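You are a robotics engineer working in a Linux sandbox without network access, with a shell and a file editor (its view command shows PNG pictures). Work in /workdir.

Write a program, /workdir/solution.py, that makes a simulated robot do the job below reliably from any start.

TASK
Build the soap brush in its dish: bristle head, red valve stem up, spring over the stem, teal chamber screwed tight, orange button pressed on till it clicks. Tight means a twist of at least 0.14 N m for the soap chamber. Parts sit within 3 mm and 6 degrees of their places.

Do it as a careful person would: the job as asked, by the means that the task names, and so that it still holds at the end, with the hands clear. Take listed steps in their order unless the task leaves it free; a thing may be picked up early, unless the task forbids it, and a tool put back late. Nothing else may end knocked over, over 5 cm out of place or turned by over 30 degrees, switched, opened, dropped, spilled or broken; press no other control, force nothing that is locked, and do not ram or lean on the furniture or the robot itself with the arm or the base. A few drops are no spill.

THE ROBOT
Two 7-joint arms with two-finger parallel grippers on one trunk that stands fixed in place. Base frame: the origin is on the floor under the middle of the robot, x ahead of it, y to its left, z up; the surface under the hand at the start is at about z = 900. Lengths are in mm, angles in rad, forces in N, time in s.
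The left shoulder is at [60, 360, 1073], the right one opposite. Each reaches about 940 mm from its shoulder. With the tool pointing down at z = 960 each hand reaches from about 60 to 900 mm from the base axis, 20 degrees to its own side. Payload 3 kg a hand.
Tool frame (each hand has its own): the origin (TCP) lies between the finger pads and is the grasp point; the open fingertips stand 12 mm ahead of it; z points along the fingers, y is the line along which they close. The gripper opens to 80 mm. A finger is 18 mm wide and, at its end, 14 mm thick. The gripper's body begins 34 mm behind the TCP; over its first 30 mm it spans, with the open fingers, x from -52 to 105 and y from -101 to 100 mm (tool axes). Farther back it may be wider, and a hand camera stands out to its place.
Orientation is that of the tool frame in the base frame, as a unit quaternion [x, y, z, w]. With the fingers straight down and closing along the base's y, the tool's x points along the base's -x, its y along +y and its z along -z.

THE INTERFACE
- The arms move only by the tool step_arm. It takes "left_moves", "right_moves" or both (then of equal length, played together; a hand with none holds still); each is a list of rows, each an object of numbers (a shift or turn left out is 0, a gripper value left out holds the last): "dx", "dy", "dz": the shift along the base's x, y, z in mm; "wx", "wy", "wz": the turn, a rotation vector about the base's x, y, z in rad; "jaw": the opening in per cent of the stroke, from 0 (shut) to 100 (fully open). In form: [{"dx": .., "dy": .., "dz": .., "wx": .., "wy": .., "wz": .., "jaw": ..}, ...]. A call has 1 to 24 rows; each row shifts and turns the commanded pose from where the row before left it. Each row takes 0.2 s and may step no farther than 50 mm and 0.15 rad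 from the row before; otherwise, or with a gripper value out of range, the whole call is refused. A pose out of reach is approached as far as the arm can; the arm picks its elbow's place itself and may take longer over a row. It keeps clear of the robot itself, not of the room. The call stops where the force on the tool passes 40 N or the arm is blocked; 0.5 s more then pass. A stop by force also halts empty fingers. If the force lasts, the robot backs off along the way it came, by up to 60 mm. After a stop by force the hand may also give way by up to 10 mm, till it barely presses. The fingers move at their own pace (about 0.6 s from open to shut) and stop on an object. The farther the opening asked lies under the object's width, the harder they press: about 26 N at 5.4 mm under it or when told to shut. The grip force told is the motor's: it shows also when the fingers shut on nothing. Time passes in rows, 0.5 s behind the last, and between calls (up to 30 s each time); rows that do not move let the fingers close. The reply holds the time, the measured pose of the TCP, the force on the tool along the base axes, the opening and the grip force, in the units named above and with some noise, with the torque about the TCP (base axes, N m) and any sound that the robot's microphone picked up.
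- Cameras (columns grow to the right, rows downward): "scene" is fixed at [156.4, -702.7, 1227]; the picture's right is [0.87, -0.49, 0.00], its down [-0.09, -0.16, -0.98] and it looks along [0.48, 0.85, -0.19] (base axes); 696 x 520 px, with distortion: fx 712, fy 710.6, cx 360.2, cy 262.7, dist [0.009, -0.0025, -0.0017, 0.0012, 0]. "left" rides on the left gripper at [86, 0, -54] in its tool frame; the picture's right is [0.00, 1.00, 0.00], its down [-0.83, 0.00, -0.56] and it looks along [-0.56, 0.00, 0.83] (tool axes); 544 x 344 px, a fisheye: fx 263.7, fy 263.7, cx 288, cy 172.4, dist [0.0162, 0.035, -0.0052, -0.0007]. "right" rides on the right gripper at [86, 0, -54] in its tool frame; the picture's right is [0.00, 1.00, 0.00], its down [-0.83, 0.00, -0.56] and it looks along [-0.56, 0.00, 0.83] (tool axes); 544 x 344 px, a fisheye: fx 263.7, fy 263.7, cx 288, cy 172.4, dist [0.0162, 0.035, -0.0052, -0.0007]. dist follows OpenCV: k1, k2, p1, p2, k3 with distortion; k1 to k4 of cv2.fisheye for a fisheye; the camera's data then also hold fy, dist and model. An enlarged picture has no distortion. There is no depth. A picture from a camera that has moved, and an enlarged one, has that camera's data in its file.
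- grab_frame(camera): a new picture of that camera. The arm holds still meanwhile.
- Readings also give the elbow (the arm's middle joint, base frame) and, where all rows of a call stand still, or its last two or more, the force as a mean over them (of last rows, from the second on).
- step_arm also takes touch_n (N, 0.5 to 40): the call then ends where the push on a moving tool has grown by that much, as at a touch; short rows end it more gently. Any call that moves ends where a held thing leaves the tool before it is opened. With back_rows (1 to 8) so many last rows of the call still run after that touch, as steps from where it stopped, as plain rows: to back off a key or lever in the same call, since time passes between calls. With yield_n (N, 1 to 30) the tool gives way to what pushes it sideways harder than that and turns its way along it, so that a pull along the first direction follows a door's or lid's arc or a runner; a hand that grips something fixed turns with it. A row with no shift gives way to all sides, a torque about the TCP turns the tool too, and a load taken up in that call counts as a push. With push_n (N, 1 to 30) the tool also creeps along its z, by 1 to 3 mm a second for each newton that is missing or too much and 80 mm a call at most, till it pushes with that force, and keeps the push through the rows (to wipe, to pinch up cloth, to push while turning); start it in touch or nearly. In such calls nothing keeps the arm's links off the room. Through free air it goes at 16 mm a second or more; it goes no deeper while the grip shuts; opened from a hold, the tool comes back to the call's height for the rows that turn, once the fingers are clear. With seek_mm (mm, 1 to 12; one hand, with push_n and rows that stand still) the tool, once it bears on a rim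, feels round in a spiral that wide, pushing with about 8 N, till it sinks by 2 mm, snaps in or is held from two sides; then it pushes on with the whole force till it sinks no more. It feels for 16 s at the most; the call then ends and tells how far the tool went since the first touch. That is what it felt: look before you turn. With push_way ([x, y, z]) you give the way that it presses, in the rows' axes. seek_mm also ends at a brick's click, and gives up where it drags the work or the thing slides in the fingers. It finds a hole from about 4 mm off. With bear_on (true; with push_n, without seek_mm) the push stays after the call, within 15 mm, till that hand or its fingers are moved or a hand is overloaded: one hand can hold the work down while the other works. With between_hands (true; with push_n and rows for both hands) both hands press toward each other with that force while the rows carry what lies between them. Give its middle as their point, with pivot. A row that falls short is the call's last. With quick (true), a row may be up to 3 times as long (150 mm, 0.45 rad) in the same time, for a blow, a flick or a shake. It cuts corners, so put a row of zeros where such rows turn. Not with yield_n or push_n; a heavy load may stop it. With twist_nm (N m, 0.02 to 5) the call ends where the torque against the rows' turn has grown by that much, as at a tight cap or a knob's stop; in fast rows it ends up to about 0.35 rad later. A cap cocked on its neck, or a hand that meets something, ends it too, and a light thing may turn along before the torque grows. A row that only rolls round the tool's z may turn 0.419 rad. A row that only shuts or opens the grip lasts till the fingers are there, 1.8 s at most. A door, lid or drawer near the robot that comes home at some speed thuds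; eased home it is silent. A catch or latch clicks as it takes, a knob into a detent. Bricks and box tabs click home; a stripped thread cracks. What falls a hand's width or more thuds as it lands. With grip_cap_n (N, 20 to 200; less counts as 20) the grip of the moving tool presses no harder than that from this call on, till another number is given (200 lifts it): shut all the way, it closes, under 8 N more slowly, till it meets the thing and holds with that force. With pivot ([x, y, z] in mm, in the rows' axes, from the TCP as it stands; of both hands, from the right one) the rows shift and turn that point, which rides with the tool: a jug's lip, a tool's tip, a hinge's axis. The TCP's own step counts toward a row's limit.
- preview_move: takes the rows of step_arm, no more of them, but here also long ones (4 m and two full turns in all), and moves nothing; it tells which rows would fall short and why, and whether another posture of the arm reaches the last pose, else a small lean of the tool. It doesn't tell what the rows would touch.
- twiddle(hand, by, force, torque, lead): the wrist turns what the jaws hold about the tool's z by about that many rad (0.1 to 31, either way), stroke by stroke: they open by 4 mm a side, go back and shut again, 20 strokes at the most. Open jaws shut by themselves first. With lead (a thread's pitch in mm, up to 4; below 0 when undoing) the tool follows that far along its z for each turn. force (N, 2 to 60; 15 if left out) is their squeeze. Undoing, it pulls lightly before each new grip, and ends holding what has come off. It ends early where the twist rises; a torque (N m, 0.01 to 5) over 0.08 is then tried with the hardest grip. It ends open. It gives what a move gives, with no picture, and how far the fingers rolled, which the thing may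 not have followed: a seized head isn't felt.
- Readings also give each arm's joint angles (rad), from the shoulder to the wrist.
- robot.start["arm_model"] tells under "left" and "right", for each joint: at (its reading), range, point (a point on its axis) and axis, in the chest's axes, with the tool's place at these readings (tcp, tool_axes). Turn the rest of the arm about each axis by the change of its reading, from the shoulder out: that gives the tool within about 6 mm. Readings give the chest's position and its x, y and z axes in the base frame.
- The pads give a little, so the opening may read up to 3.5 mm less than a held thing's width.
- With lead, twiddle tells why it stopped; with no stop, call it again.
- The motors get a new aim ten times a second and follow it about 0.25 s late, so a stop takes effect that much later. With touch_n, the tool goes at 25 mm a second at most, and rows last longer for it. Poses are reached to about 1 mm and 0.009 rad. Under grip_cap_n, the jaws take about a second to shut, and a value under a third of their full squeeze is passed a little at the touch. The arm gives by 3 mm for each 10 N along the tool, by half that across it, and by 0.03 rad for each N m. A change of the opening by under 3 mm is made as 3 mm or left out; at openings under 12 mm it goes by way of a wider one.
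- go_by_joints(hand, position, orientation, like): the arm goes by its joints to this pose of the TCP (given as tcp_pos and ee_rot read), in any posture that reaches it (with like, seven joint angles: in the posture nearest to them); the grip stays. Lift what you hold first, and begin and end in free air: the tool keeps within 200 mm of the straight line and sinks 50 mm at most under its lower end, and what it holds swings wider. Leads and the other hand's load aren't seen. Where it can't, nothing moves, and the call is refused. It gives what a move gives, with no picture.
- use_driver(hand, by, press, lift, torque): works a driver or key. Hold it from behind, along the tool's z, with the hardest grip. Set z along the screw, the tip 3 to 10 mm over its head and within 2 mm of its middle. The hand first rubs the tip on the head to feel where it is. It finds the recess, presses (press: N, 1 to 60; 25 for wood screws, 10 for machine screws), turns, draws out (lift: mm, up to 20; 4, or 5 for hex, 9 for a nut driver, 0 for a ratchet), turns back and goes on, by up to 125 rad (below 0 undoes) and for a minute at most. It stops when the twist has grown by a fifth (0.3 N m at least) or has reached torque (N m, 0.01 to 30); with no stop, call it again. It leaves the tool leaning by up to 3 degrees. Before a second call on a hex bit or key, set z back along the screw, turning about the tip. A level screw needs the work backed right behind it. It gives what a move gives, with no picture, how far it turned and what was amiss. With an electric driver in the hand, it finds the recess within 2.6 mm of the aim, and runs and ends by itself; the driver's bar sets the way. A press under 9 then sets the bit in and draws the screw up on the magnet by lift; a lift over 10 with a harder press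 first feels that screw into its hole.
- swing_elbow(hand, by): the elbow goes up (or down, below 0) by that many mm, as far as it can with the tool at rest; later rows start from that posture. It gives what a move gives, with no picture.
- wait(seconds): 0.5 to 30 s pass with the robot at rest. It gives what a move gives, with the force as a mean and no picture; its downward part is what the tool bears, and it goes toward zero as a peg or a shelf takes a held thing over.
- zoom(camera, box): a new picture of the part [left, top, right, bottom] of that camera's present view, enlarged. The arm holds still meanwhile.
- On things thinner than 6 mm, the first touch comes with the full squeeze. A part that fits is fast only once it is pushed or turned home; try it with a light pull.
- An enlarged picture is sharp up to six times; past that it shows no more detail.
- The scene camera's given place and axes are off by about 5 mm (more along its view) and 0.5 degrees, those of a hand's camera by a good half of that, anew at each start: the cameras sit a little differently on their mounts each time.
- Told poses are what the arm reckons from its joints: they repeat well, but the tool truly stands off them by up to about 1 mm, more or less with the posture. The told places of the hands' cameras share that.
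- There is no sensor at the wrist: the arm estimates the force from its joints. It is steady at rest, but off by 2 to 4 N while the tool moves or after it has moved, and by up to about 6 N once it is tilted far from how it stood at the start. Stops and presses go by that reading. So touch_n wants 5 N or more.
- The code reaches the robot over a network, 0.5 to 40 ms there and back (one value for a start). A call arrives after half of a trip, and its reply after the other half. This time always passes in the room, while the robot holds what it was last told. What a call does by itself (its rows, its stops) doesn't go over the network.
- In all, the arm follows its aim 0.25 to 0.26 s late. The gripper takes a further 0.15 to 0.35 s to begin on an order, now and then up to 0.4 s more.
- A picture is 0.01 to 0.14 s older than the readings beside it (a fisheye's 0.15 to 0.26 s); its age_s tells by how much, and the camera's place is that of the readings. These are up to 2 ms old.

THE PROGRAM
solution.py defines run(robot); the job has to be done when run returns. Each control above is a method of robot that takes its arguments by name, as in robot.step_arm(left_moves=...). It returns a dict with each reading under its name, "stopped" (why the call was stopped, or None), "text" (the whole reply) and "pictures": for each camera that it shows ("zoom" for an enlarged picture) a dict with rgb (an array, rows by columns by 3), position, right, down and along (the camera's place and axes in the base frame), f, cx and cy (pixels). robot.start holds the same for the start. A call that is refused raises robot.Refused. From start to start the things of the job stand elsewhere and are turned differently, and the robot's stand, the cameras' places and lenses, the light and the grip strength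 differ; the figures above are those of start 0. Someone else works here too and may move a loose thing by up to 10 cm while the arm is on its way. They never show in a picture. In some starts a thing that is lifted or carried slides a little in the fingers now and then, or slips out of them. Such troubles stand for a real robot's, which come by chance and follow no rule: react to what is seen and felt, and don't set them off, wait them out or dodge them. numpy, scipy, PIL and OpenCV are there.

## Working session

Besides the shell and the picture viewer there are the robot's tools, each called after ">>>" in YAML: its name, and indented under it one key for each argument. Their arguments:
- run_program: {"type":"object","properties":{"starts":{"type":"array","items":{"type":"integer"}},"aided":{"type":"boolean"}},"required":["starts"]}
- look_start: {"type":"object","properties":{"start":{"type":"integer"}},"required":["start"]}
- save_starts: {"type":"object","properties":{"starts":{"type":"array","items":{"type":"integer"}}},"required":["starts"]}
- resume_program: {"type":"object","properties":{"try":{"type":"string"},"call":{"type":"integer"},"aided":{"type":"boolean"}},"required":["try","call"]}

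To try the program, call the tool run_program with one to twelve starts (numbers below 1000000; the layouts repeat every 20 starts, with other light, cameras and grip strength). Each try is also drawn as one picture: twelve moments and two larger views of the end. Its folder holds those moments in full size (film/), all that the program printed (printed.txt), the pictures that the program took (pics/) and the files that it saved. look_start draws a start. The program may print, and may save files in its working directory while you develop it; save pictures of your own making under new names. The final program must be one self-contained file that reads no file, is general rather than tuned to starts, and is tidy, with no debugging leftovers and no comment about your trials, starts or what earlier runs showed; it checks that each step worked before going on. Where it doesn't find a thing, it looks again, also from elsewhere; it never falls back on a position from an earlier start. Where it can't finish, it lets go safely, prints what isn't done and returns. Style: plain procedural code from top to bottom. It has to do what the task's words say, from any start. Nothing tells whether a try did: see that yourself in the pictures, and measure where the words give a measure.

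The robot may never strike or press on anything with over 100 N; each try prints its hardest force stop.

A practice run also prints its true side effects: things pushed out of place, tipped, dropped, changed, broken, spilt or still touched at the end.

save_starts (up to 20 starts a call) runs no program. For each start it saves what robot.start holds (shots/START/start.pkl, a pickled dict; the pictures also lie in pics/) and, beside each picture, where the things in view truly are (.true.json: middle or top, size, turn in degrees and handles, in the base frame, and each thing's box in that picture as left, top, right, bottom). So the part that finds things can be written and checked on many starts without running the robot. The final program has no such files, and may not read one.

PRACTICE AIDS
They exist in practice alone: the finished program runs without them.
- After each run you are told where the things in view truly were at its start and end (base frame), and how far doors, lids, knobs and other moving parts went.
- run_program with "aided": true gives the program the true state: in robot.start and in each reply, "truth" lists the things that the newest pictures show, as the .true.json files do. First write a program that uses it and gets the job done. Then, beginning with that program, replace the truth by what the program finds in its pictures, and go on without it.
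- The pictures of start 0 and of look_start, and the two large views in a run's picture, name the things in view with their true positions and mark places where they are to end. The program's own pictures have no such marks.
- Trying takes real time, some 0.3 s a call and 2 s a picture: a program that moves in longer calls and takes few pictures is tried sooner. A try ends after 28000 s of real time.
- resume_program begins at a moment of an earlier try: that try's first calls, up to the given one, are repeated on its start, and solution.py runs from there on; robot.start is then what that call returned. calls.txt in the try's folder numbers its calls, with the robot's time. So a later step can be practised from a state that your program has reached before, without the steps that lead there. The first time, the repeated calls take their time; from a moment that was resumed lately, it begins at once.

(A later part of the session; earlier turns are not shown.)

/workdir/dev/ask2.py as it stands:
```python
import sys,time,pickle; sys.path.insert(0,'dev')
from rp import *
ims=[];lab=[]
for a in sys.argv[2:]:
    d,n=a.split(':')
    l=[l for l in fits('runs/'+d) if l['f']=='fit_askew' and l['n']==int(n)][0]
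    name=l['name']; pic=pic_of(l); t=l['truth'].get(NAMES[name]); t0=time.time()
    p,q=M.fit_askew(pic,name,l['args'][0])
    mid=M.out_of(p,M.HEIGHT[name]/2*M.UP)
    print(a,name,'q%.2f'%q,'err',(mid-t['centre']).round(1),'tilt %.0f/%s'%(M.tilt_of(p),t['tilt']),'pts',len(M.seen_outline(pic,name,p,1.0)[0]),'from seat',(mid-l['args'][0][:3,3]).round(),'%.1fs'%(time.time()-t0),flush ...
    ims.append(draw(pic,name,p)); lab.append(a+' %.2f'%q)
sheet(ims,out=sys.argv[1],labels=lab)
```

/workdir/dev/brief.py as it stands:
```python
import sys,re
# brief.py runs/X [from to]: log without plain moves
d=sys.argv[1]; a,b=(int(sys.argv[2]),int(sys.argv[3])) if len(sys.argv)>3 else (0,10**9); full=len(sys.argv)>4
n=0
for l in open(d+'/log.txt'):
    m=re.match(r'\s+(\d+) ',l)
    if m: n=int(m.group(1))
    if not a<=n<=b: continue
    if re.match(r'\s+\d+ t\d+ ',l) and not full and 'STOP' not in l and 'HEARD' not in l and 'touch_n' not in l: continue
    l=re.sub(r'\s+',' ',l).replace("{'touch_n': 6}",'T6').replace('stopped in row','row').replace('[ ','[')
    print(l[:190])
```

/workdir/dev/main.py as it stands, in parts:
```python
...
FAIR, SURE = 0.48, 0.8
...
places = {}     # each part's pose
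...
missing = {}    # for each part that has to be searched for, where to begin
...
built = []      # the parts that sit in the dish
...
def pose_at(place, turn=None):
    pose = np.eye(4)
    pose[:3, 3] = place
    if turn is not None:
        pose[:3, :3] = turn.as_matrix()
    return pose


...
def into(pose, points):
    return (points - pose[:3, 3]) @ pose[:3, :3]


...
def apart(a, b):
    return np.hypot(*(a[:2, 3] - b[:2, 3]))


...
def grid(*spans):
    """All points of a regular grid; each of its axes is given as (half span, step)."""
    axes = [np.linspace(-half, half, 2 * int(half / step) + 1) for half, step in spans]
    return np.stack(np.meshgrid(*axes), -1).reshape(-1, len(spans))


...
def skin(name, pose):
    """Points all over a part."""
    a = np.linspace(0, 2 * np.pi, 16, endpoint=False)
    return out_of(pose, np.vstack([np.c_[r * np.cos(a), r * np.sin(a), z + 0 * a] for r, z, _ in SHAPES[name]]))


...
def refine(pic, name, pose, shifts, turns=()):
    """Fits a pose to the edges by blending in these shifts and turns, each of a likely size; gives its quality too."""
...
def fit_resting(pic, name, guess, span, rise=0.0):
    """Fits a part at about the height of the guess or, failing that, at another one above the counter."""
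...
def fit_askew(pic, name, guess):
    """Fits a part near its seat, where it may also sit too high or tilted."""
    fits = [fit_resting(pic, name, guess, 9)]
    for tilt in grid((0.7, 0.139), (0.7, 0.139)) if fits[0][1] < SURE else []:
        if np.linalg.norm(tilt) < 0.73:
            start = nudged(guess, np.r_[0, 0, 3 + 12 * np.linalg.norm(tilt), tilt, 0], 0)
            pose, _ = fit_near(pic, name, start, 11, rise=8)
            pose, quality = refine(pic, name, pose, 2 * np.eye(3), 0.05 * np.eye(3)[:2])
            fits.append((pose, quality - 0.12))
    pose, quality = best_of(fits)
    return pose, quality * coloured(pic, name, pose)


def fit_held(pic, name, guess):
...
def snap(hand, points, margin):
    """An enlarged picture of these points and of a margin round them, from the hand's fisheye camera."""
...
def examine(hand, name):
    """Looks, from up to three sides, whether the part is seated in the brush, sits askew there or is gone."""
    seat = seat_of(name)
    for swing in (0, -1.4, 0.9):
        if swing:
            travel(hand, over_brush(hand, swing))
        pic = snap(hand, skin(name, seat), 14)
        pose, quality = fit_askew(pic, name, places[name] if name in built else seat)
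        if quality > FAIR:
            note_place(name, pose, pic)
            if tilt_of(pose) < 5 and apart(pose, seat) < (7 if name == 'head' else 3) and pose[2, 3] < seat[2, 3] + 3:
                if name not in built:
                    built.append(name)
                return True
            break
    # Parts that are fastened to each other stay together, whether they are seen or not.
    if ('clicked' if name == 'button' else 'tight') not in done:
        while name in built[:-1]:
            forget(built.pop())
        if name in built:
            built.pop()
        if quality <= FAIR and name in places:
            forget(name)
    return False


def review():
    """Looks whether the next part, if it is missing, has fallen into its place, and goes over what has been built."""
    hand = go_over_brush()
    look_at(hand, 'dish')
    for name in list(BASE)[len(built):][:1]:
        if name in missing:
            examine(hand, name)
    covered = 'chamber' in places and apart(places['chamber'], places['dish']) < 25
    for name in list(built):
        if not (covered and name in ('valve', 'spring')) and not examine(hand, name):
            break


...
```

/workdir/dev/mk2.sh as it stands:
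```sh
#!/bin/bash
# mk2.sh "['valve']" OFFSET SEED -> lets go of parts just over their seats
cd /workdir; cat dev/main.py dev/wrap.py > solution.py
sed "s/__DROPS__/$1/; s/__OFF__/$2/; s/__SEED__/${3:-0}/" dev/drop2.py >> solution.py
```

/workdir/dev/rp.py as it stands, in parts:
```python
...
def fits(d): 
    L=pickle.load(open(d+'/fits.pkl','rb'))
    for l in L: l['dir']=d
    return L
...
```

View /tmp/a.png

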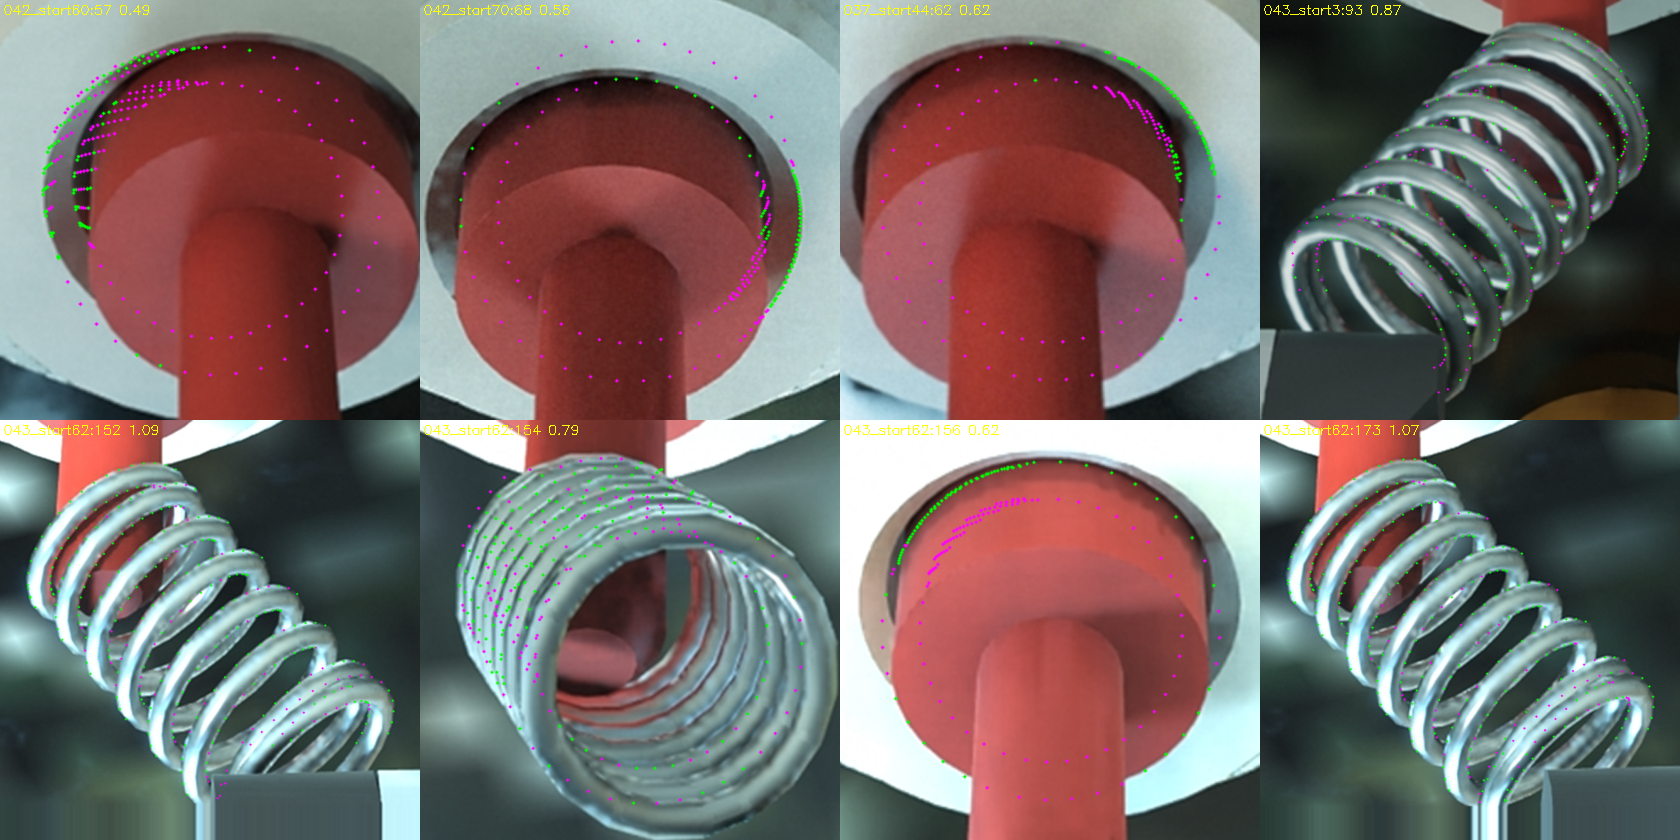

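```bash
cd /workdir && python3 - <<'E'
s=open('dev/main.py').read()
def rep(a,b,n=1):
    global s
    assert s.count(a)==n,(s.count(a),a)
    s=s.replace(a,b)
rep('''            pose, quality = refine(pic, name, pose, 2 * np.eye(3), 0.05 * np.eye(3)[:2])
            fits.append((pose, quality - 0.12))
''','''            pose, quality = refine(pic, name, pose, 2 * np.eye(3), 0.05 * np.eye(3)[:2])
            # Seen end on, the spring's coils would fit any ring.
            eye = into(pose, pic['camera'][:3, 3])
            if name != 'spring' or np.hypot(*eye[:2]) > 0.45 * eye[2]:
                fits.append((pose, quality - 0.12))
''')
rep('''    """Looks whether the next part, if it is missing, has fallen into its place, and goes over what has been built."""
''','''    """Looks whether a part that was lost near the brush has fallen into it, and goes over what has been built."""
''')
rep('''        if name in missing:
            examine(hand, name)
''','''        if name in missing and apart(pose_at(missing[name]), places['dish']) < 90:
            examine(hand, name)
''')
open('dev/main.py','w').write(s)
E
(OMP_NUM_THREADS=1 python3 dev/ask2.py /tmp/a.png 042_start60:57 042_start70:68 037_start44:62 043_start3:93 031_start38:79 & OMP_NUM_THREADS=1 python3 dev/ask2.py /tmp/b.png 043_start62:152 043_start62:154 043_start62:156 042_start65:62 031_start38:92; wait); dev/mk2.sh "['head','valve','spring','chamber','button']" 6 0
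```

```text
043_start62:152 spring q1.09 err [ 0.5  0.6 -0.6] tilt 36/36 pts 300 from seat [ 4.  6. 29.] 36.5s
042_start60:57 spring q0.00 err [ 10.8 154.5  57. ] tilt 0/0 pts 345 from seat [-8.  5. 12.] 39.7s
043_start62:154 spring q0.52 err [ -3.3  -6.4 -12. ] tilt 29/37 pts 308 from seat [-0. -1. 18.] 36.1s
042_start70:68 spring q0.00 err [-184.4   39.6   57. ] tilt 0/0 pts 346 from seat [-9.  8. 12.] 35.7s
043_start62:156 spring q0.58 err [ 2.  -1.5 -9.8] tilt 34/37 pts 287 from seat [ 5.  4. 20.] 37.4s
037_start44:62 spring q0.00 err [-156.2  -56.8   57. ] tilt 0/0 pts 343 from seat [-9.  4. 12.] 39.1s
042_start65:62 spring q0.13 err [-55.1  29.5  53.7] tilt 33/0 pts 354 from seat [16.  7.  9.] 36.3s
043_start3:93 spring q0.87 err [ 2.3  3.  -5.2] tilt 33/31 pts 272 from seat [ 6. -1. 25.] 34.9s
031_start38:92 spring q0.00 err [-140.5  140.1   64.7] tilt 36/0 pts 338 from seat [-18.  11.  20.] 39.6s
031_start38:79 spring q0.00 err [-140.6  140.1   64.2] tilt 36/0 pts 340 from seat [-17.  11.  19.] 39.3s
```

>>> run_program:
  starts: [71,62,5,9]
  aided: true

```text
start 71: the program ran to its end; ended at 280 s after 198 calls; force stops 0; side effects: none; picture: runs/044_start71/film.png
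truly, at the start (base frame, mm): brush dish middle [418.0, 19.0, 908.0], turned 50.0 degrees; bristle head middle [303.0, 54.0, 923.0], turned 92.0 degrees; brush valve middle [526.0, -166.0, 922.0], turned 89.0 degrees; valve spring middle [586.0, -80.0, 912.0], turned -124.0 degrees; soap chamber middle [485.0, -61.0, 926.0], turned -129.0 degrees; push button middle [545.0, 37.0, 912.0], turned -155.0 degrees; kitchen scale tare button middle [584.0, 118.0, 919.0], slid to -0.0 (shut 0.0, open 2.0); kitchen scale middle [601.0, 219.0, 909.0], turned -42.0 degrees; knob middle [750.0, 424.0, 1175.0], turned -45.0 degrees; blender speed dial middle [861.0, 111.0, 985.0], turned to 0.0 degrees (shut 0.0, open 120.0); blender jug middle [944.0, 159.0, 1153.0], turned -45.0 degrees; milk jug middle [799.0, 269.0, 950.0], turned -135.0 degrees; dish cloth middle [755.0, 16.0, 904.0], its own corners [[621.0, 16.0, 903.0], [755.0, -118.0, 904.0], [886.0, 18.0, 903.0], [755.0, 146.0, 903.0]], 100% lying open; kitchen roll middle [750.0, 424.0, 1024.0], turned -45.0 degrees; blender middle [926.0, 177.0, 975.0], turned -45.0 degrees; kitchen roll stand middle [750.0, 424.0, 1037.0], turned -45.0 degrees
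truly, at the end (base frame, mm): brush dish middle [419.0, 19.0, 908.0], turned 48.0 degrees; bristle head middle [418.0, 18.0, 928.0], turned 59.0 degrees; brush valve middle [418.0, 18.0, 961.0], turned 55.0 degrees; valve spring middle [418.0, 17.0, 969.0], turned -152.0 degrees; soap chamber middle [418.0, 18.0, 965.0], turned -114.0 degrees; push button middle [418.0, 18.0, 997.0], turned -92.0 degrees; kitchen scale tare button middle [584.0, 118.0, 919.0], slid to -0.0 (shut 0.0, open 2.0); kitchen scale middle [601.0, 219.0, 909.0], turned -42.0 degrees; dish cloth middle [755.0, 16.0, 904.0], its own corners [[621.0, 16.0, 903.0], [755.0, -118.0, 904.0], [886.0, 18.0, 903.0], [755.0, 146.0, 903.0]], 100% lying open
truly, parts that move: kitchen scale tare button slides from 0 (shut) to 2 (open) mm: -0 at the start, -0 to -0 on the way, -0 at the end; blender speed dial turns from 0 (shut) to 120 (open) degrees: 0 at the start, 0 to 0 on the way, 0 at the end; dial turns from 0 (shut) to 355 (open) degrees: 0 at the start, 0 to 0 on the way, 0 at the end; left crockery cupboard door turns from 0 (shut) to 100 (open) degrees: 0 at the start, 0 to 0 on the way, 0 at the end
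41 harness drop head 4.5
42 Trouble: the head slipped out of the fingers.
60 harness drop valve 3.1
61 Trouble: the valve slipped out of the fingers.
82 harness drop spring 1.9
83 Trouble: the spring slipped out of the fingers.
104 harness drop chamber 3.3
105 Trouble: the chamber slipped out of the fingers.
161 harness drop button 4.8
162 Trouble: the button slipped out of the fingers.
196 The brush is built.

start 62: the program ran to its end; ended at 448 s after 255 calls; force stops 0; side effects: none; picture: runs/044_start62/film.png
truly, at the start (base frame, mm): brush dish middle [692.0, 137.0, 908.0], turned -71.0 degrees; bristle head middle [704.0, 0.0, 923.0], turned -30.0 degrees; brush valve middle [597.0, 73.0, 922.0], turned -56.0 degrees; valve spring middle [631.0, 19.0, 912.0], turned -157.0 degrees; soap chamber middle [683.0, -107.0, 926.0], turned -115.0 degrees; push button middle [808.0, -56.0, 912.0], turned -1.0 degrees
truly, at the end (base frame, mm): brush dish middle [692.0, 137.0, 908.0], turned -73.0 degrees; bristle head middle [693.0, 137.0, 928.0], turned -64.0 degrees; brush valve middle [693.0, 136.0, 961.0], turned -91.0 degrees; valve spring middle [692.0, 137.0, 969.0], turned 140.0 degrees; soap chamber middle [693.0, 137.0, 965.0], turned -123.0 degrees; push button middle [693.0, 137.0, 997.0], turned 81.0 degrees; kitchen scale tare button middle [897.0, 70.0, 919.0], slid to -0.0 (shut 0.0, open 2.0); kitchen scale middle [980.0, 130.0, 909.0], turned -87.0 degrees; dish cloth middle [945.0, -123.0, 904.0], its own corners [[850.0, -28.0, 903.0], [851.0, -217.0, 904.0], [1039.0, -214.0, 903.0], [1037.0, -31.0, 903.0]], 100% lying open
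truly, parts that move: kitchen scale tare button slides from 0 (shut) to 2 (open) mm: -0 at the start, -0 to -0 on the way, -0 at the end; blender speed dial turns from 0 (shut) to 120 (open) degrees: 0 at the start, 0 to 0 on the way, 0 at the end; left crockery cupboard door turns from 0 (shut) to 100 (open) degrees: 0 at the start, 0 to 0 on the way, 0 at the end; dial turns from 0 (shut) to 355 (open) degrees: 0 at the start, 0 to 0 on the way, 0 at the end
34 harness drop head 0.7
35 Trouble: the head slipped out of the fingers.
53 harness drop valve 2.1
54 Trouble: the valve slipped out of the fingers.
91 harness drop spring 4.1
92 Trouble: the spring slipped out of the fingers.
128 harness drop chamber 5.0
129 Trouble: the chamber slipped out of the fingers.
218 harness drop button 5.5
219 Trouble: the button slipped out of the fingers.
253 The brush is built.

start 5: the program ran to its end; ended at 448 s after 228 calls; force stops 0; side effects: none; picture: runs/044_start5/film.png
truly, at the start (base frame, mm): brush dish middle [392.0, 21.0, 908.0], turned -114.0 degrees; bristle head middle [615.0, -84.0, 923.0], turned 119.0 degrees; brush valve middle [540.0, 4.0, 922.0], turned 78.0 degrees; valve spring middle [488.0, 84.0, 912.0], turned 30.0 degrees; soap chamber middle [501.0, -68.0, 926.0], turned 152.0 degrees; push button middle [541.0, -134.0, 912.0], turned 50.0 degrees; kitchen scale tare button middle [584.0, 119.0, 919.0], slid to -0.0 (shut 0.0, open 2.0); kitchen scale middle [601.0, 219.0, 909.0], turned -42.0 degrees; knob middle [749.0, 425.0, 1175.0], turned -45.0 degrees; kitchen roll middle [749.0, 425.0, 1024.0], turned -45.0 degrees
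truly, at the end (base frame, mm): brush dish middle [392.0, 21.0, 908.0], turned -115.0 degrees; bristle head middle [392.0, 21.0, 928.0], turned 87.0 degrees; brush valve middle [393.0, 21.0, 961.0], turned 52.0 degrees; valve spring middle [393.0, 21.0, 969.0], turned 79.0 degrees; soap chamber middle [392.0, 21.0, 965.0], turned 176.0 degrees; push button middle [392.0, 21.0, 997.0], turned 39.0 degrees; kitchen scale tare button middle [584.0, 119.0, 919.0], slid to -0.0 (shut 0.0, open 2.0); kitchen scale middle [601.0, 219.0, 909.0], turned -42.0 degrees; dish cloth middle [755.0, 16.0, 904.0], its own corners [[621.0, 16.0, 903.0], [755.0, -117.0, 904.0], [886.0, 18.0, 903.0], [754.0, 146.0, 903.0]], 100% lying open
truly, parts that move: kitchen scale tare button slides from 0 (shut) to 2 (open) mm: -0 at the start, -0 to -0 on the way, -0 at the end; blender speed dial turns from 0 (shut) to 120 (open) degrees: 0 at the start, 0 to 0 on the way, 0 at the end; dial turns from 0 (shut) to 355 (open) degrees: 0 at the start, 0 to 0 on the way, 0 at the end; left crockery cupboard door turns from 0 (shut) to 100 (open) degrees: 0 at the start, 0 to 0 on the way, 0 at the end
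30 harness drop head 2.7
31 Trouble: the head slipped out of the fingers.
49 harness drop valve 1.8
50 Trouble: the valve slipped out of the fingers.
71 harness drop spring 4.5
72 Trouble: the spring slipped out of the fingers.
91 Trouble: the spring has to be laid down anew.
138 harness drop chamber 1.8
139 Trouble: the chamber slipped out of the fingers.
209 harness drop button 2.9
210 Trouble: the button slipped out of the fingers.
227 The brush is built.

start 9: the program ran to its end; ended at 1113 s after 876 calls; force stops 0; side effects: none; picture: runs/044_start9/film.png
truly, at the start (base frame, mm): brush dish middle [598.0, 73.0, 908.0], turned -81.0 degrees; bristle head middle [593.0, 185.0, 923.0], turned 57.0 degrees; brush valve middle [712.0, -33.0, 922.0], turned -178.0 degrees; valve spring middle [526.0, -5.0, 912.0], turned -4.0 degrees; soap chamber middle [585.0, -74.0, 926.0], turned -42.0 degrees; push button middle [708.0, 60.0, 912.0], turned 174.0 degrees; kitchen scale tare button middle [797.0, 70.0, 919.0], slid to -0.0 (shut 0.0, open 2.0); mug of coffee middle [840.0, -335.0, 947.0], turned -120.0 degrees; dish cloth middle [845.0, -123.0, 904.0], its own corners [[750.0, -28.0, 903.0], [751.0, -217.0, 904.0], [939.0, -214.0, 903.0], [937.0, -31.0, 903.0]], 100% lying open; kitchen scale middle [880.0, 130.0, 909.0], turned -87.0 degrees
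truly, at the end (base frame, mm): brush dish middle [598.0, 73.0, 908.0], turned -81.0 degrees; bristle head middle [600.0, 73.0, 928.0], turned 48.0 degrees; brush valve middle [593.0, 82.0, 963.0], turned -152.0 degrees; valve spring middle [526.0, -5.0, 912.0], turned -4.0 degrees; soap chamber middle [585.0, -74.0, 926.0], turned -42.0 degrees; push button middle [708.0, 60.0, 912.0], turned 174.0 degrees; kitchen scale tare button middle [797.0, 70.0, 919.0], slid to -0.0 (shut 0.0, open 2.0); kitchen scale middle [880.0, 130.0, 909.0], turned -87.0 degrees; dish cloth middle [845.0, -123.0, 904.0], its own corners [[750.0, -28.0, 903.0], [751.0, -217.0, 904.0], [939.0, -214.0, 903.0], [937.0, -31.0, 903.0]], 100% lying open
truly, parts that move: kitchen scale tare button slides from 0 (shut) to 2 (open) mm: -0 at the start, -0 to -0 on the way, -0 at the end; blender speed dial turns from 0 (shut) to 120 (open) degrees: 0 at the start, 0 to 0 on the way, 0 at the end; dial turns from 0 (shut) to 355 (open) degrees: 0 at the start, 0 to 0 on the way, 0 at the end
30 harness drop head 5.0
31 Trouble: the head slipped out of the fingers.
49 harness drop valve 5.0
50 Trouble: the valve slipped out of the fingers.
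128 Trouble: the valve is not where it was seen.
205 Trouble: the valve is not where it was seen.
287 Trouble: the valve is not where it was seen.
365 Trouble: no hand can get at the valve.
444 Trouble: the valve is not where it was seen.
516 Trouble: no hand can get at the valve.
585 Trouble: no hand can get at the valve.
658 Trouble: the valve is not where it was seen.
736 Trouble: no hand can get at the valve.
807 Trouble: cannot see the valve.
875 Trouble: the valve is not where it was seen.
875 Not done: valve not in place, spring not in place, chamber not in place, button not in place, chamber not tight, button not clicked.
```

```bash
cd /workdir && python3 dev/brief.py runs/044_start9 44 135 full | cut -c1-200 | head -70; python3 dev/rp.py runs/044_start9 54 56 58
```

```text
 44 fit_held valve q0.95 [600.0 73.1 973.2 t0.3] true [600 73 973-1017 t0] held [-0.1 0.1 34.5] guess [-0.1 -0. 34.6] 0.0s 
 44 fit_near head q1.06 [600.2 73.4 905.0 t0.0] true [600 73 905-951 t0] 0.1s 
 45 t60 l n3 [600.3 73. 995.9] yaw-28 lean0.3 o7.2 F[-1.3 -0.3 0.2] Tz0.1 
harness drop valve 5.0 
 50 t66 l n9 T6 [603.6 69.4 1043.4] yaw-28 lean0.2 o0.0 F[0.2 -0.5 0.2] Tz0.04 STOP DROP 
Trouble: the valve slipped out of the fingers. 
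>> free_hands 
 51 t67 l n1 [603.6 69.4 1043.4] yaw-28 lean0.2 o14.0 F[0.3 -0.4 0.3] Tz0.03 
>> review 
 52 t69 l n4 [598.6 74. 1000.6] yaw-28 lean0.2 o14.0 F[-0.4 0. -0.4] Tz-0.05 
 53 fit_resting dish q1.12 [598.2 73.3 900.0 t0.0] true [598 73 900-916 t0] 0.1s 
 54 fit_askew valve q0.39 [593.5 81.3 945.4 t40.0] true [593 82 940-986 t49] 8.1s 
 55 t80 l n13 [598.7 73.9 1000.2] yaw-108 lean0.3 o14.0 F[-0.4 -0.9 0.8] Tz-0.01 
 56 fit_askew valve q0.28 [593.6 86.1 951.3 t41.0] true [593 82 940-986 t49] 7.8s 
 57 t92 l n19 [598.4 73.6 1000.2] yaw24 lean0.4 o14.0 F[1. -1.1 -0.6] Tz-0.09 
 58 fit_askew valve q0.27 [594.8 83.2 944.2 t40.9] true [593 82 940-986 t49] 7.4s 
 59 fit_askew head q0.86 [600.2 73.2 905.0 t0.0] true [600 73 905-951 t0] 0.1s 
>> search 
 60 t101 l n1 [598.4 73.6 1000.2] yaw24 lean0.4 o79.6 F[0.8 -1.2 -0.6] Tz-0.1 
 61 t103 l n9 [506.9 121.5 1140.2] yaw-28 lean0.3 o79.6 F[-0.2 -0.5 0.5] Tz0.05 
 75 t114 l n13 [606.9 76.3 1139.8] yaw-114 lean0.3 o79.6 F[-0.5 -0.4 1.4] Tz-0.08 
 89 t131 l n21 [563.2 40.5 1140.6] yaw35 lean0.2 o79.6 F[1.4 -0.1 -0.3] Tz-0.02 
 90 spot valve q0.67 [617.6 109.9 908.9 t90.0] true [593 82 940-986 t49] 1.8s 
 103 t145 l n13 [548.1 116.3 1140.3] yaw-47 lean0.4 o79.6 F[-0.5 -0.8 -2.2] Tz-0.03 
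 117 t156 l n20 [619.9 40.4 1140.1] yaw-184 lean0.2 o79.6 F[1.4 0. -1.4] Tz-0.01 
 118 spot valve q0.69 [558.4 98.0 908.9 t90.0] true [593 82 940-986 t49] 1.6s 
 119 spot valve q0.69 [558.6 98.0 908.9 t90.0] true [593 82 940-986 t49] 1.7s 
 121 spot valve q0.72 [558.4 98.0 908.9 t90.0] true [593 82 940-986 t49] 1.2s 
 123 spot valve q0.72 [558.5 97.9 908.9 t90.0] true [593 82 940-986 t49] 1.3s 
 125 spot valve q0.98 [558.7 98.1 908.9 t90.0] true [593 82 940-986 t49] 1.2s 
>> pick valve 
 126 t170 l n20 [547.5 107.2 980.2] yaw-41 lean16.8 o79.6 F[-0.3 -0.2 1.4] Tz-0.01 
 127 t172 l n1 [547.5 107.2 980.2] yaw-41 lean16.8 o27.6 F[-0.2 -0.1 1.6] Tz-0.03 
 128 fit_resting valve q0.15 [544.8 89.5 908.9 t90.0] true [593 82 940-986 t49] 0.2s 
Trouble: the valve is not where it was seen. 
>> free_hands 
>> review 
 129 t174 l n5 [598.7 73. 1000.3] yaw-28 lean0.2 o27.6 F[-0.9 0.7 -0.8] Tz-0.09 
 130 fit_resting dish q1.11 [598.1 73.5 900.0 t0.0] true [598 73 900-916 t0] 0.1s 
 131 fit_askew valve q0.27 [585.8 82.1 955.1 t40.1] true [593 82 940-986 t49] 7.9s 
 132 t184 l n12 [598.4 73.3 1000.1] yaw-108 lean0.2 o27.6 F[-0.2 1.2 1.5] Tz0.0 
 133 fit_askew valve q0.26 [603.3 85.4 949.8 t32.9] true [593 82 940-986 t49] 7.5s 
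 134 t196 l n19 [598.7 72.9 999.7] yaw23 lean0.2 o27.6 F[0.4 0.1 -1.3] Tz0.08 
 135 fit_askew valve q0.24 [579.7 59.7 959.3 t40.9] true [593 82 940-986 t49] 6.2s 
```

View /tmp/a.png

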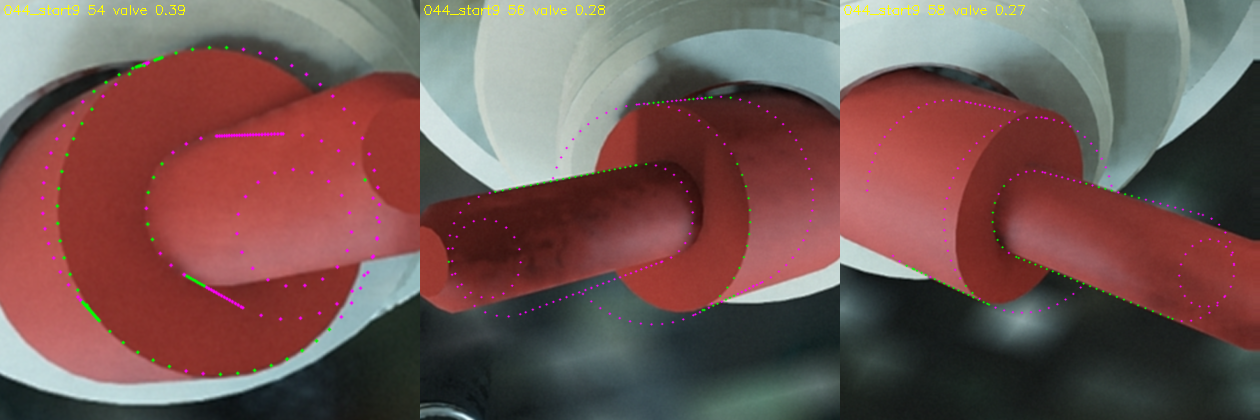

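```bash
cd /workdir && python3 - <<'E'
s=open('dev/main.py').read()
def rep(a,b,n=1):
    global s
    assert s.count(a)==n,(s.count(a),a)
    s=s.replace(a,b)
rep('''    fits = [fit_resting(pic, name, guess, 9)]
    for tilt in grid((0.7, 0.139), (0.7, 0.139)) if fits[0][1] < SURE else []:
        if np.linalg.norm(tilt) < 0.73:
''','''    fits, most = [fit_resting(pic, name, guess, 9)], 1.12 if name == 'valve' else 0.7
    for tilt in grid((most, 0.139), (most, 0.139)) if fits[0][1] < SURE else []:
        if np.linalg.norm(tilt) < 1.04 * most:
''')
rep('''        pic = snap(hand, skin(name, seat), 14)
        pose, quality = fit_askew(pic, name, places[name] if''','''        pic = snap(hand, skin(name, seat), 19)
        pose, quality = fit_askew(pic, name, places[name] if''')
open('dev/main.py','w').write(s)
E
(OMP_NUM_THREADS=1 python3 dev/ask2.py /tmp/a.png 044_start9:54 044_start9:56 044_start9:58 043_start71:68 & OMP_NUM_THREADS=1 python3 dev/ask2.py /tmp/b.png 035_start9:86 031_start28:72 044_start9:131; wait); dev/mk2.sh "['valve','spring','chamber']" 7 1
```

```text
044_start9:54 valve q0.96 err [ 0.1  0.1 -0.4] tilt 49/49 pts 205 from seat [-7.  9. 24.] 31.9s
035_start9:86 valve q0.00 err [  -9.  -106.3   39. ] tilt 0/0 pts 155 from seat [-6.  3. 22.] 32.1s
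031_start28:72 valve q0.00 err [ 74.8 -82.   69.3] tilt 40/90 pts 155 from seat [-19.  14.  39.] 32.7s
044_start9:56 valve q1.05 err [-0.4 -0.1 -0.3] tilt 49/49 pts 196 from seat [-8.  9. 24.] 35.2s
044_start9:131 valve q1.06 err [ 0.   0.4 -0.5] tilt 49/49 pts 206 from seat [-7.  9. 23.] 35.6s
044_start9:58 valve q1.15 err [-0.1  0.5 -0.3] tilt 49/49 pts 162 from seat [-7.  9. 24.] 35.0s
043_start71:68 valve q0.84 err [ 0.8 -0.6 -0.3] tilt 34/35 pts 174 from seat [-8.  3. 25.] 30.9s
```

>>> run_program:
  starts: [9,10,12,14]
  aided: true

```text
start 9: the program ran to its end; ended at 316 s after 189 calls; force stops 0; side effects: none; picture: runs/045_start9/film.png
truly, at the start (base frame, mm): brush dish middle [598.0, 73.0, 908.0], turned -81.0 degrees; bristle head middle [593.0, 185.0, 923.0], turned 57.0 degrees; brush valve middle [712.0, -33.0, 922.0], turned -178.0 degrees; valve spring middle [526.0, -5.0, 912.0], turned -4.0 degrees; soap chamber middle [585.0, -74.0, 926.0], turned -42.0 degrees; push button middle [708.0, 60.0, 912.0], turned 174.0 degrees; kitchen scale tare button middle [797.0, 70.0, 919.0], slid to -0.0 (shut 0.0, open 2.0); mug of coffee middle [840.0, -335.0, 947.0], turned -120.0 degrees; dish cloth middle [845.0, -123.0, 904.0], its own corners [[750.0, -28.0, 903.0], [751.0, -217.0, 904.0], [939.0, -214.0, 903.0], [937.0, -31.0, 903.0]], 100% lying open; kitchen scale middle [880.0, 130.0, 909.0], turned -87.0 degrees
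truly, at the end (base frame, mm): brush dish middle [618.0, 11.0, 908.0], turned -87.0 degrees; bristle head middle [619.0, 11.0, 928.0], turned -137.0 degrees; brush valve middle [619.0, 11.0, 961.0], turned 87.0 degrees; valve spring middle [618.0, 10.0, 969.0], turned -122.0 degrees; soap chamber middle [619.0, 11.0, 965.0], turned 147.0 degrees; push button middle [619.0, 11.0, 997.0], turned 47.0 degrees; kitchen scale tare button middle [797.0, 70.0, 919.0], slid to -0.0 (shut 0.0, open 2.0); dish cloth middle [845.0, -123.0, 904.0], its own corners [[750.0, -28.0, 903.0], [751.0, -217.0, 904.0], [939.0, -214.0, 903.0], [937.0, -31.0, 903.0]], 100% lying open; kitchen scale middle [880.0, 130.0, 909.0], turned -87.0 degrees; blender speed dial middle [987.0, -130.0, 985.0], turned to 0.0 degrees (shut 0.0, open 120.0)
truly, parts that move: kitchen scale tare button slides from 0 (shut) to 2 (open) mm: -0 at the start, -0 to -0 on the way, -0 at the end; blender speed dial turns from 0 (shut) to 120 (open) degrees: 0 at the start, 0 to 0 on the way, 0 at the end; dial turns from 0 (shut) to 355 (open) degrees: 0 at the start, 0 to 0 on the way, 0 at the end; left crockery cupboard door turns from 0 (shut) to 100 (open) degrees: 0 at the start, 0 to 0 on the way, 0 at the end
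24 Trouble: the dish is not where it was seen.
31 Trouble: the dish is not where it was seen.
66 harness drop valve 1.8
67 Trouble: the valve slipped out of the fingers.
90 harness drop spring 1.8
91 Trouble: the spring slipped out of the fingers.
112 harness drop chamber 2.6
113 Trouble: the chamber slipped out of the fingers.
122 Trouble: the chamber is not where it was seen.
188 The brush is built.

start 10: the program ran to its end; ended at 391 s after 213 calls; force stops 0; side effects: none; picture: runs/045_start10/film.png
truly, at the start (base frame, mm): brush dish middle [407.0, 12.0, 908.0], turned -151.0 degrees; bristle head middle [365.0, 135.0, 923.0], turned -60.0 degrees; brush valve middle [320.0, 73.0, 922.0], turned 177.0 degrees; valve spring middle [588.0, 68.0, 912.0], turned -135.0 degrees; soap chamber middle [479.0, 155.0, 926.0], turned -126.0 degrees; push button middle [641.0, 15.0, 912.0], turned 99.0 degrees; kitchen scale middle [601.0, 290.0, 909.0], turned -42.0 degrees; kitchen scale tare button middle [584.0, 189.0, 919.0], slid to -0.0 (shut 0.0, open 2.0); knob middle [750.0, 495.0, 1175.0], turned -45.0 degrees; kitchen roll middle [750.0, 495.0, 1024.0], turned -45.0 degrees; milk jug middle [799.0, 339.0, 950.0], turned -135.0 degrees; dish cloth middle [755.0, 86.0, 904.0], its own corners [[621.0, 86.0, 903.0], [755.0, -47.0, 904.0], [886.0, 89.0, 903.0], [755.0, 217.0, 903.0]], 100% lying open; kitchen roll stand middle [750.0, 495.0, 1037.0], turned -45.0 degrees
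truly, at the end (base frame, mm): brush dish middle [408.0, 11.0, 908.0], turned -153.0 degrees; bristle head middle [409.0, 11.0, 928.0], turned -80.0 degrees; brush valve middle [408.0, 11.0, 961.0], turned 132.0 degrees; valve spring middle [409.0, 10.0, 969.0], turned 155.0 degrees; soap chamber middle [409.0, 11.0, 965.0], turned 34.0 degrees; push button middle [409.0, 11.0, 997.0], turned 159.0 degrees; kitchen scale tare button middle [584.0, 189.0, 919.0], slid to -0.0 (shut 0.0, open 2.0); kitchen scale middle [601.0, 290.0, 909.0], turned -42.0 degrees; dish cloth middle [755.0, 86.0, 904.0], its own corners [[621.0, 86.0, 903.0], [755.0, -47.0, 904.0], [886.0, 89.0, 903.0], [755.0, 217.0, 903.0]], 100% lying open
truly, parts that move: kitchen scale tare button slides from 0 (shut) to 2 (open) mm: -0 at the start, -0 to -0 on the way, -0 at the end; left crockery cupboard door turns from 0 (shut) to 100 (open) degrees: 0 at the start, 0 to 0 on the way, 0 at the end; blender speed dial turns from 0 (shut) to 120 (open) degrees: 0 at the start, 0 to 0 on the way, 0 at the end; dial turns from 0 (shut) to 355 (open) degrees: 0 at the start, 0 to 0 on the way, 0 at the end
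43 harness drop valve 1.0
44 Trouble: the valve slipped out of the fingers.
69 harness drop spring 5.0
70 Trouble: the spring slipped out of the fingers.
119 harness drop chamber 5.6
120 Trouble: the chamber slipped out of the fingers.
212 The brush is built.

start 12: the program ran to its end; ended at 473 s after 224 calls; force stops 0; side effects: none; picture: runs/045_start12/film.png
truly, at the start (base frame, mm): brush dish middle [455.0, -39.0, 908.0], turned 122.0 degrees; bristle head middle [448.0, 156.0, 923.0], turned 49.0 degrees; brush valve middle [407.0, 34.0, 922.0], turned 62.0 degrees; valve spring middle [551.0, -104.0, 912.0], turned 18.0 degrees; soap chamber middle [633.0, -65.0, 926.0], turned -156.0 degrees; push button middle [564.0, 4.0, 912.0], turned 167.0 degrees; kitchen scale tare button middle [620.0, 154.0, 919.0], slid to -0.0 (shut 0.0, open 2.0); kitchen scale middle [636.0, 255.0, 909.0], turned -42.0 degrees; knob middle [785.0, 460.0, 1175.0], turned -45.0 degrees
truly, at the end (base frame, mm): brush dish middle [455.0, -39.0, 908.0], turned 121.0 degrees; bristle head middle [455.0, -40.0, 928.0], turned -9.0 degrees; brush valve middle [455.0, -40.0, 961.0], turned 40.0 degrees; valve spring middle [455.0, -41.0, 969.0], turned -62.0 degrees; soap chamber middle [455.0, -40.0, 965.0], turned -170.0 degrees; push button middle [456.0, -41.0, 998.0], turned -173.0 degrees; kitchen scale tare button middle [620.0, 154.0, 919.0], slid to -0.0 (shut 0.0, open 2.0); kitchen scale middle [636.0, 255.0, 909.0], turned -42.0 degrees; dish cloth middle [790.0, 51.0, 904.0], its own corners [[656.0, 51.0, 903.0], [790.0, -82.0, 904.0], [922.0, 53.0, 903.0], [790.0, 181.0, 903.0]], 100% lying open
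truly, parts that move: kitchen scale tare button slides from 0 (shut) to 2 (open) mm: -0 at the start, -0 to -0 on the way, -0 at the end; blender speed dial turns from 0 (shut) to 120 (open) degrees: 0 at the start, 0 to 0 on the way, 0 at the end; left crockery cupboard door turns from 0 (shut) to 100 (open) degrees: 0 at the start, 0 to 0 on the way, 0 at the end; dial turns from 0 (shut) to 355 (open) degrees: 0 at the start, 0 to 0 on the way, 0 at the end
53 harness drop valve 6.4
54 Trouble: the valve slipped out of the fingers.
88 harness drop spring 5.6
89 Trouble: the spring slipped out of the fingers.
119 Trouble: the chamber is not where it was seen.
141 harness drop chamber 4.8
142 Trouble: the chamber slipped out of the fingers.
223 The brush is built.

start 14: the program ran to its end; ended at 507 s after 219 calls; force stops 0; side effects: none; picture: runs/045_start14/film.png
truly, at the start (base frame, mm): brush dish middle [560.0, -165.0, 908.0], turned -47.0 degrees; bristle head middle [413.0, 92.0, 923.0], turned -18.0 degrees; brush valve middle [462.0, 33.0, 922.0], turned 74.0 degrees; valve spring middle [529.0, -35.0, 912.0], turned 128.0 degrees; soap chamber middle [625.0, -44.0, 926.0], turned -22.0 degrees; push button middle [476.0, -71.0, 912.0], turned 75.0 degrees; kitchen scale tare button middle [584.0, 118.0, 919.0], slid to -0.0 (shut 0.0, open 2.0); kitchen scale middle [601.0, 219.0, 909.0], turned -42.0 degrees; dish cloth middle [755.0, 16.0, 904.0], its own corners [[621.0, 16.0, 903.0], [755.0, -118.0, 904.0], [886.0, 18.0, 903.0], [755.0, 146.0, 903.0]], 100% lying open; kitchen roll middle [750.0, 424.0, 1024.0], turned -45.0 degrees; milk jug middle [799.0, 269.0, 950.0], turned -135.0 degrees; blender speed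 dial middle [861.0, 111.0, 985.0], turned to 0.0 degrees (shut 0.0, open 120.0)
truly, at the end (base frame, mm): brush dish middle [560.0, -166.0, 908.0], turned -48.0 degrees; bristle head middle [560.0, -166.0, 928.0], turned -81.0 degrees; brush valve middle [560.0, -165.0, 961.0], turned 3.0 degrees; valve spring middle [561.0, -165.0, 969.0], turned -50.0 degrees; soap chamber middle [560.0, -166.0, 965.0], turned -42.0 degrees; push button middle [561.0, -166.0, 997.0], turned 75.0 degrees; dish cloth middle [755.0, 16.0, 904.0], its own corners [[621.0, 16.0, 903.0], [755.0, -118.0, 904.0], [886.0, 18.0, 903.0], [755.0, 146.0, 903.0]], 100% lying open; kitchen scale tare button middle [584.0, 118.0, 919.0], slid to -0.0 (shut 0.0, open 2.0); mug of coffee middle [902.0, -138.0, 947.0], turned -75.0 degrees; blender speed dial middle [861.0, 111.0, 985.0], turned to 0.0 degrees (shut 0.0, open 120.0)
truly, parts that move: kitchen scale tare button slides from 0 (shut) to 2 (open) mm: -0 at the start, -0 to -0 on the way, -0 at the end; blender speed dial turns from 0 (shut) to 120 (open) degrees: 0 at the start, 0 to 0 on the way, 0 at the end; dial turns from 0 (shut) to 355 (open) degrees: 0 at the start, 0 to 0 on the way, 0 at the end; left crockery cupboard door turns from 0 (shut) to 100 (open) degrees: 0 at the start, 0 to 0 on the way, 0 at the end
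42 harness drop valve 0.7
43 Trouble: the valve slipped out of the fingers.
52 Trouble: the valve is not where it was seen.
58 Trouble: the valve is not where it was seen.
64 Trouble: the valve is not where it was seen.
70 Trouble: the valve is not where it was seen.
104 harness drop spring 0.4
105 Trouble: the spring slipped out of the fingers.
126 harness drop chamber 4.4
127 Trouble: the chamber slipped out of the fingers.
218 The brush is built.
```

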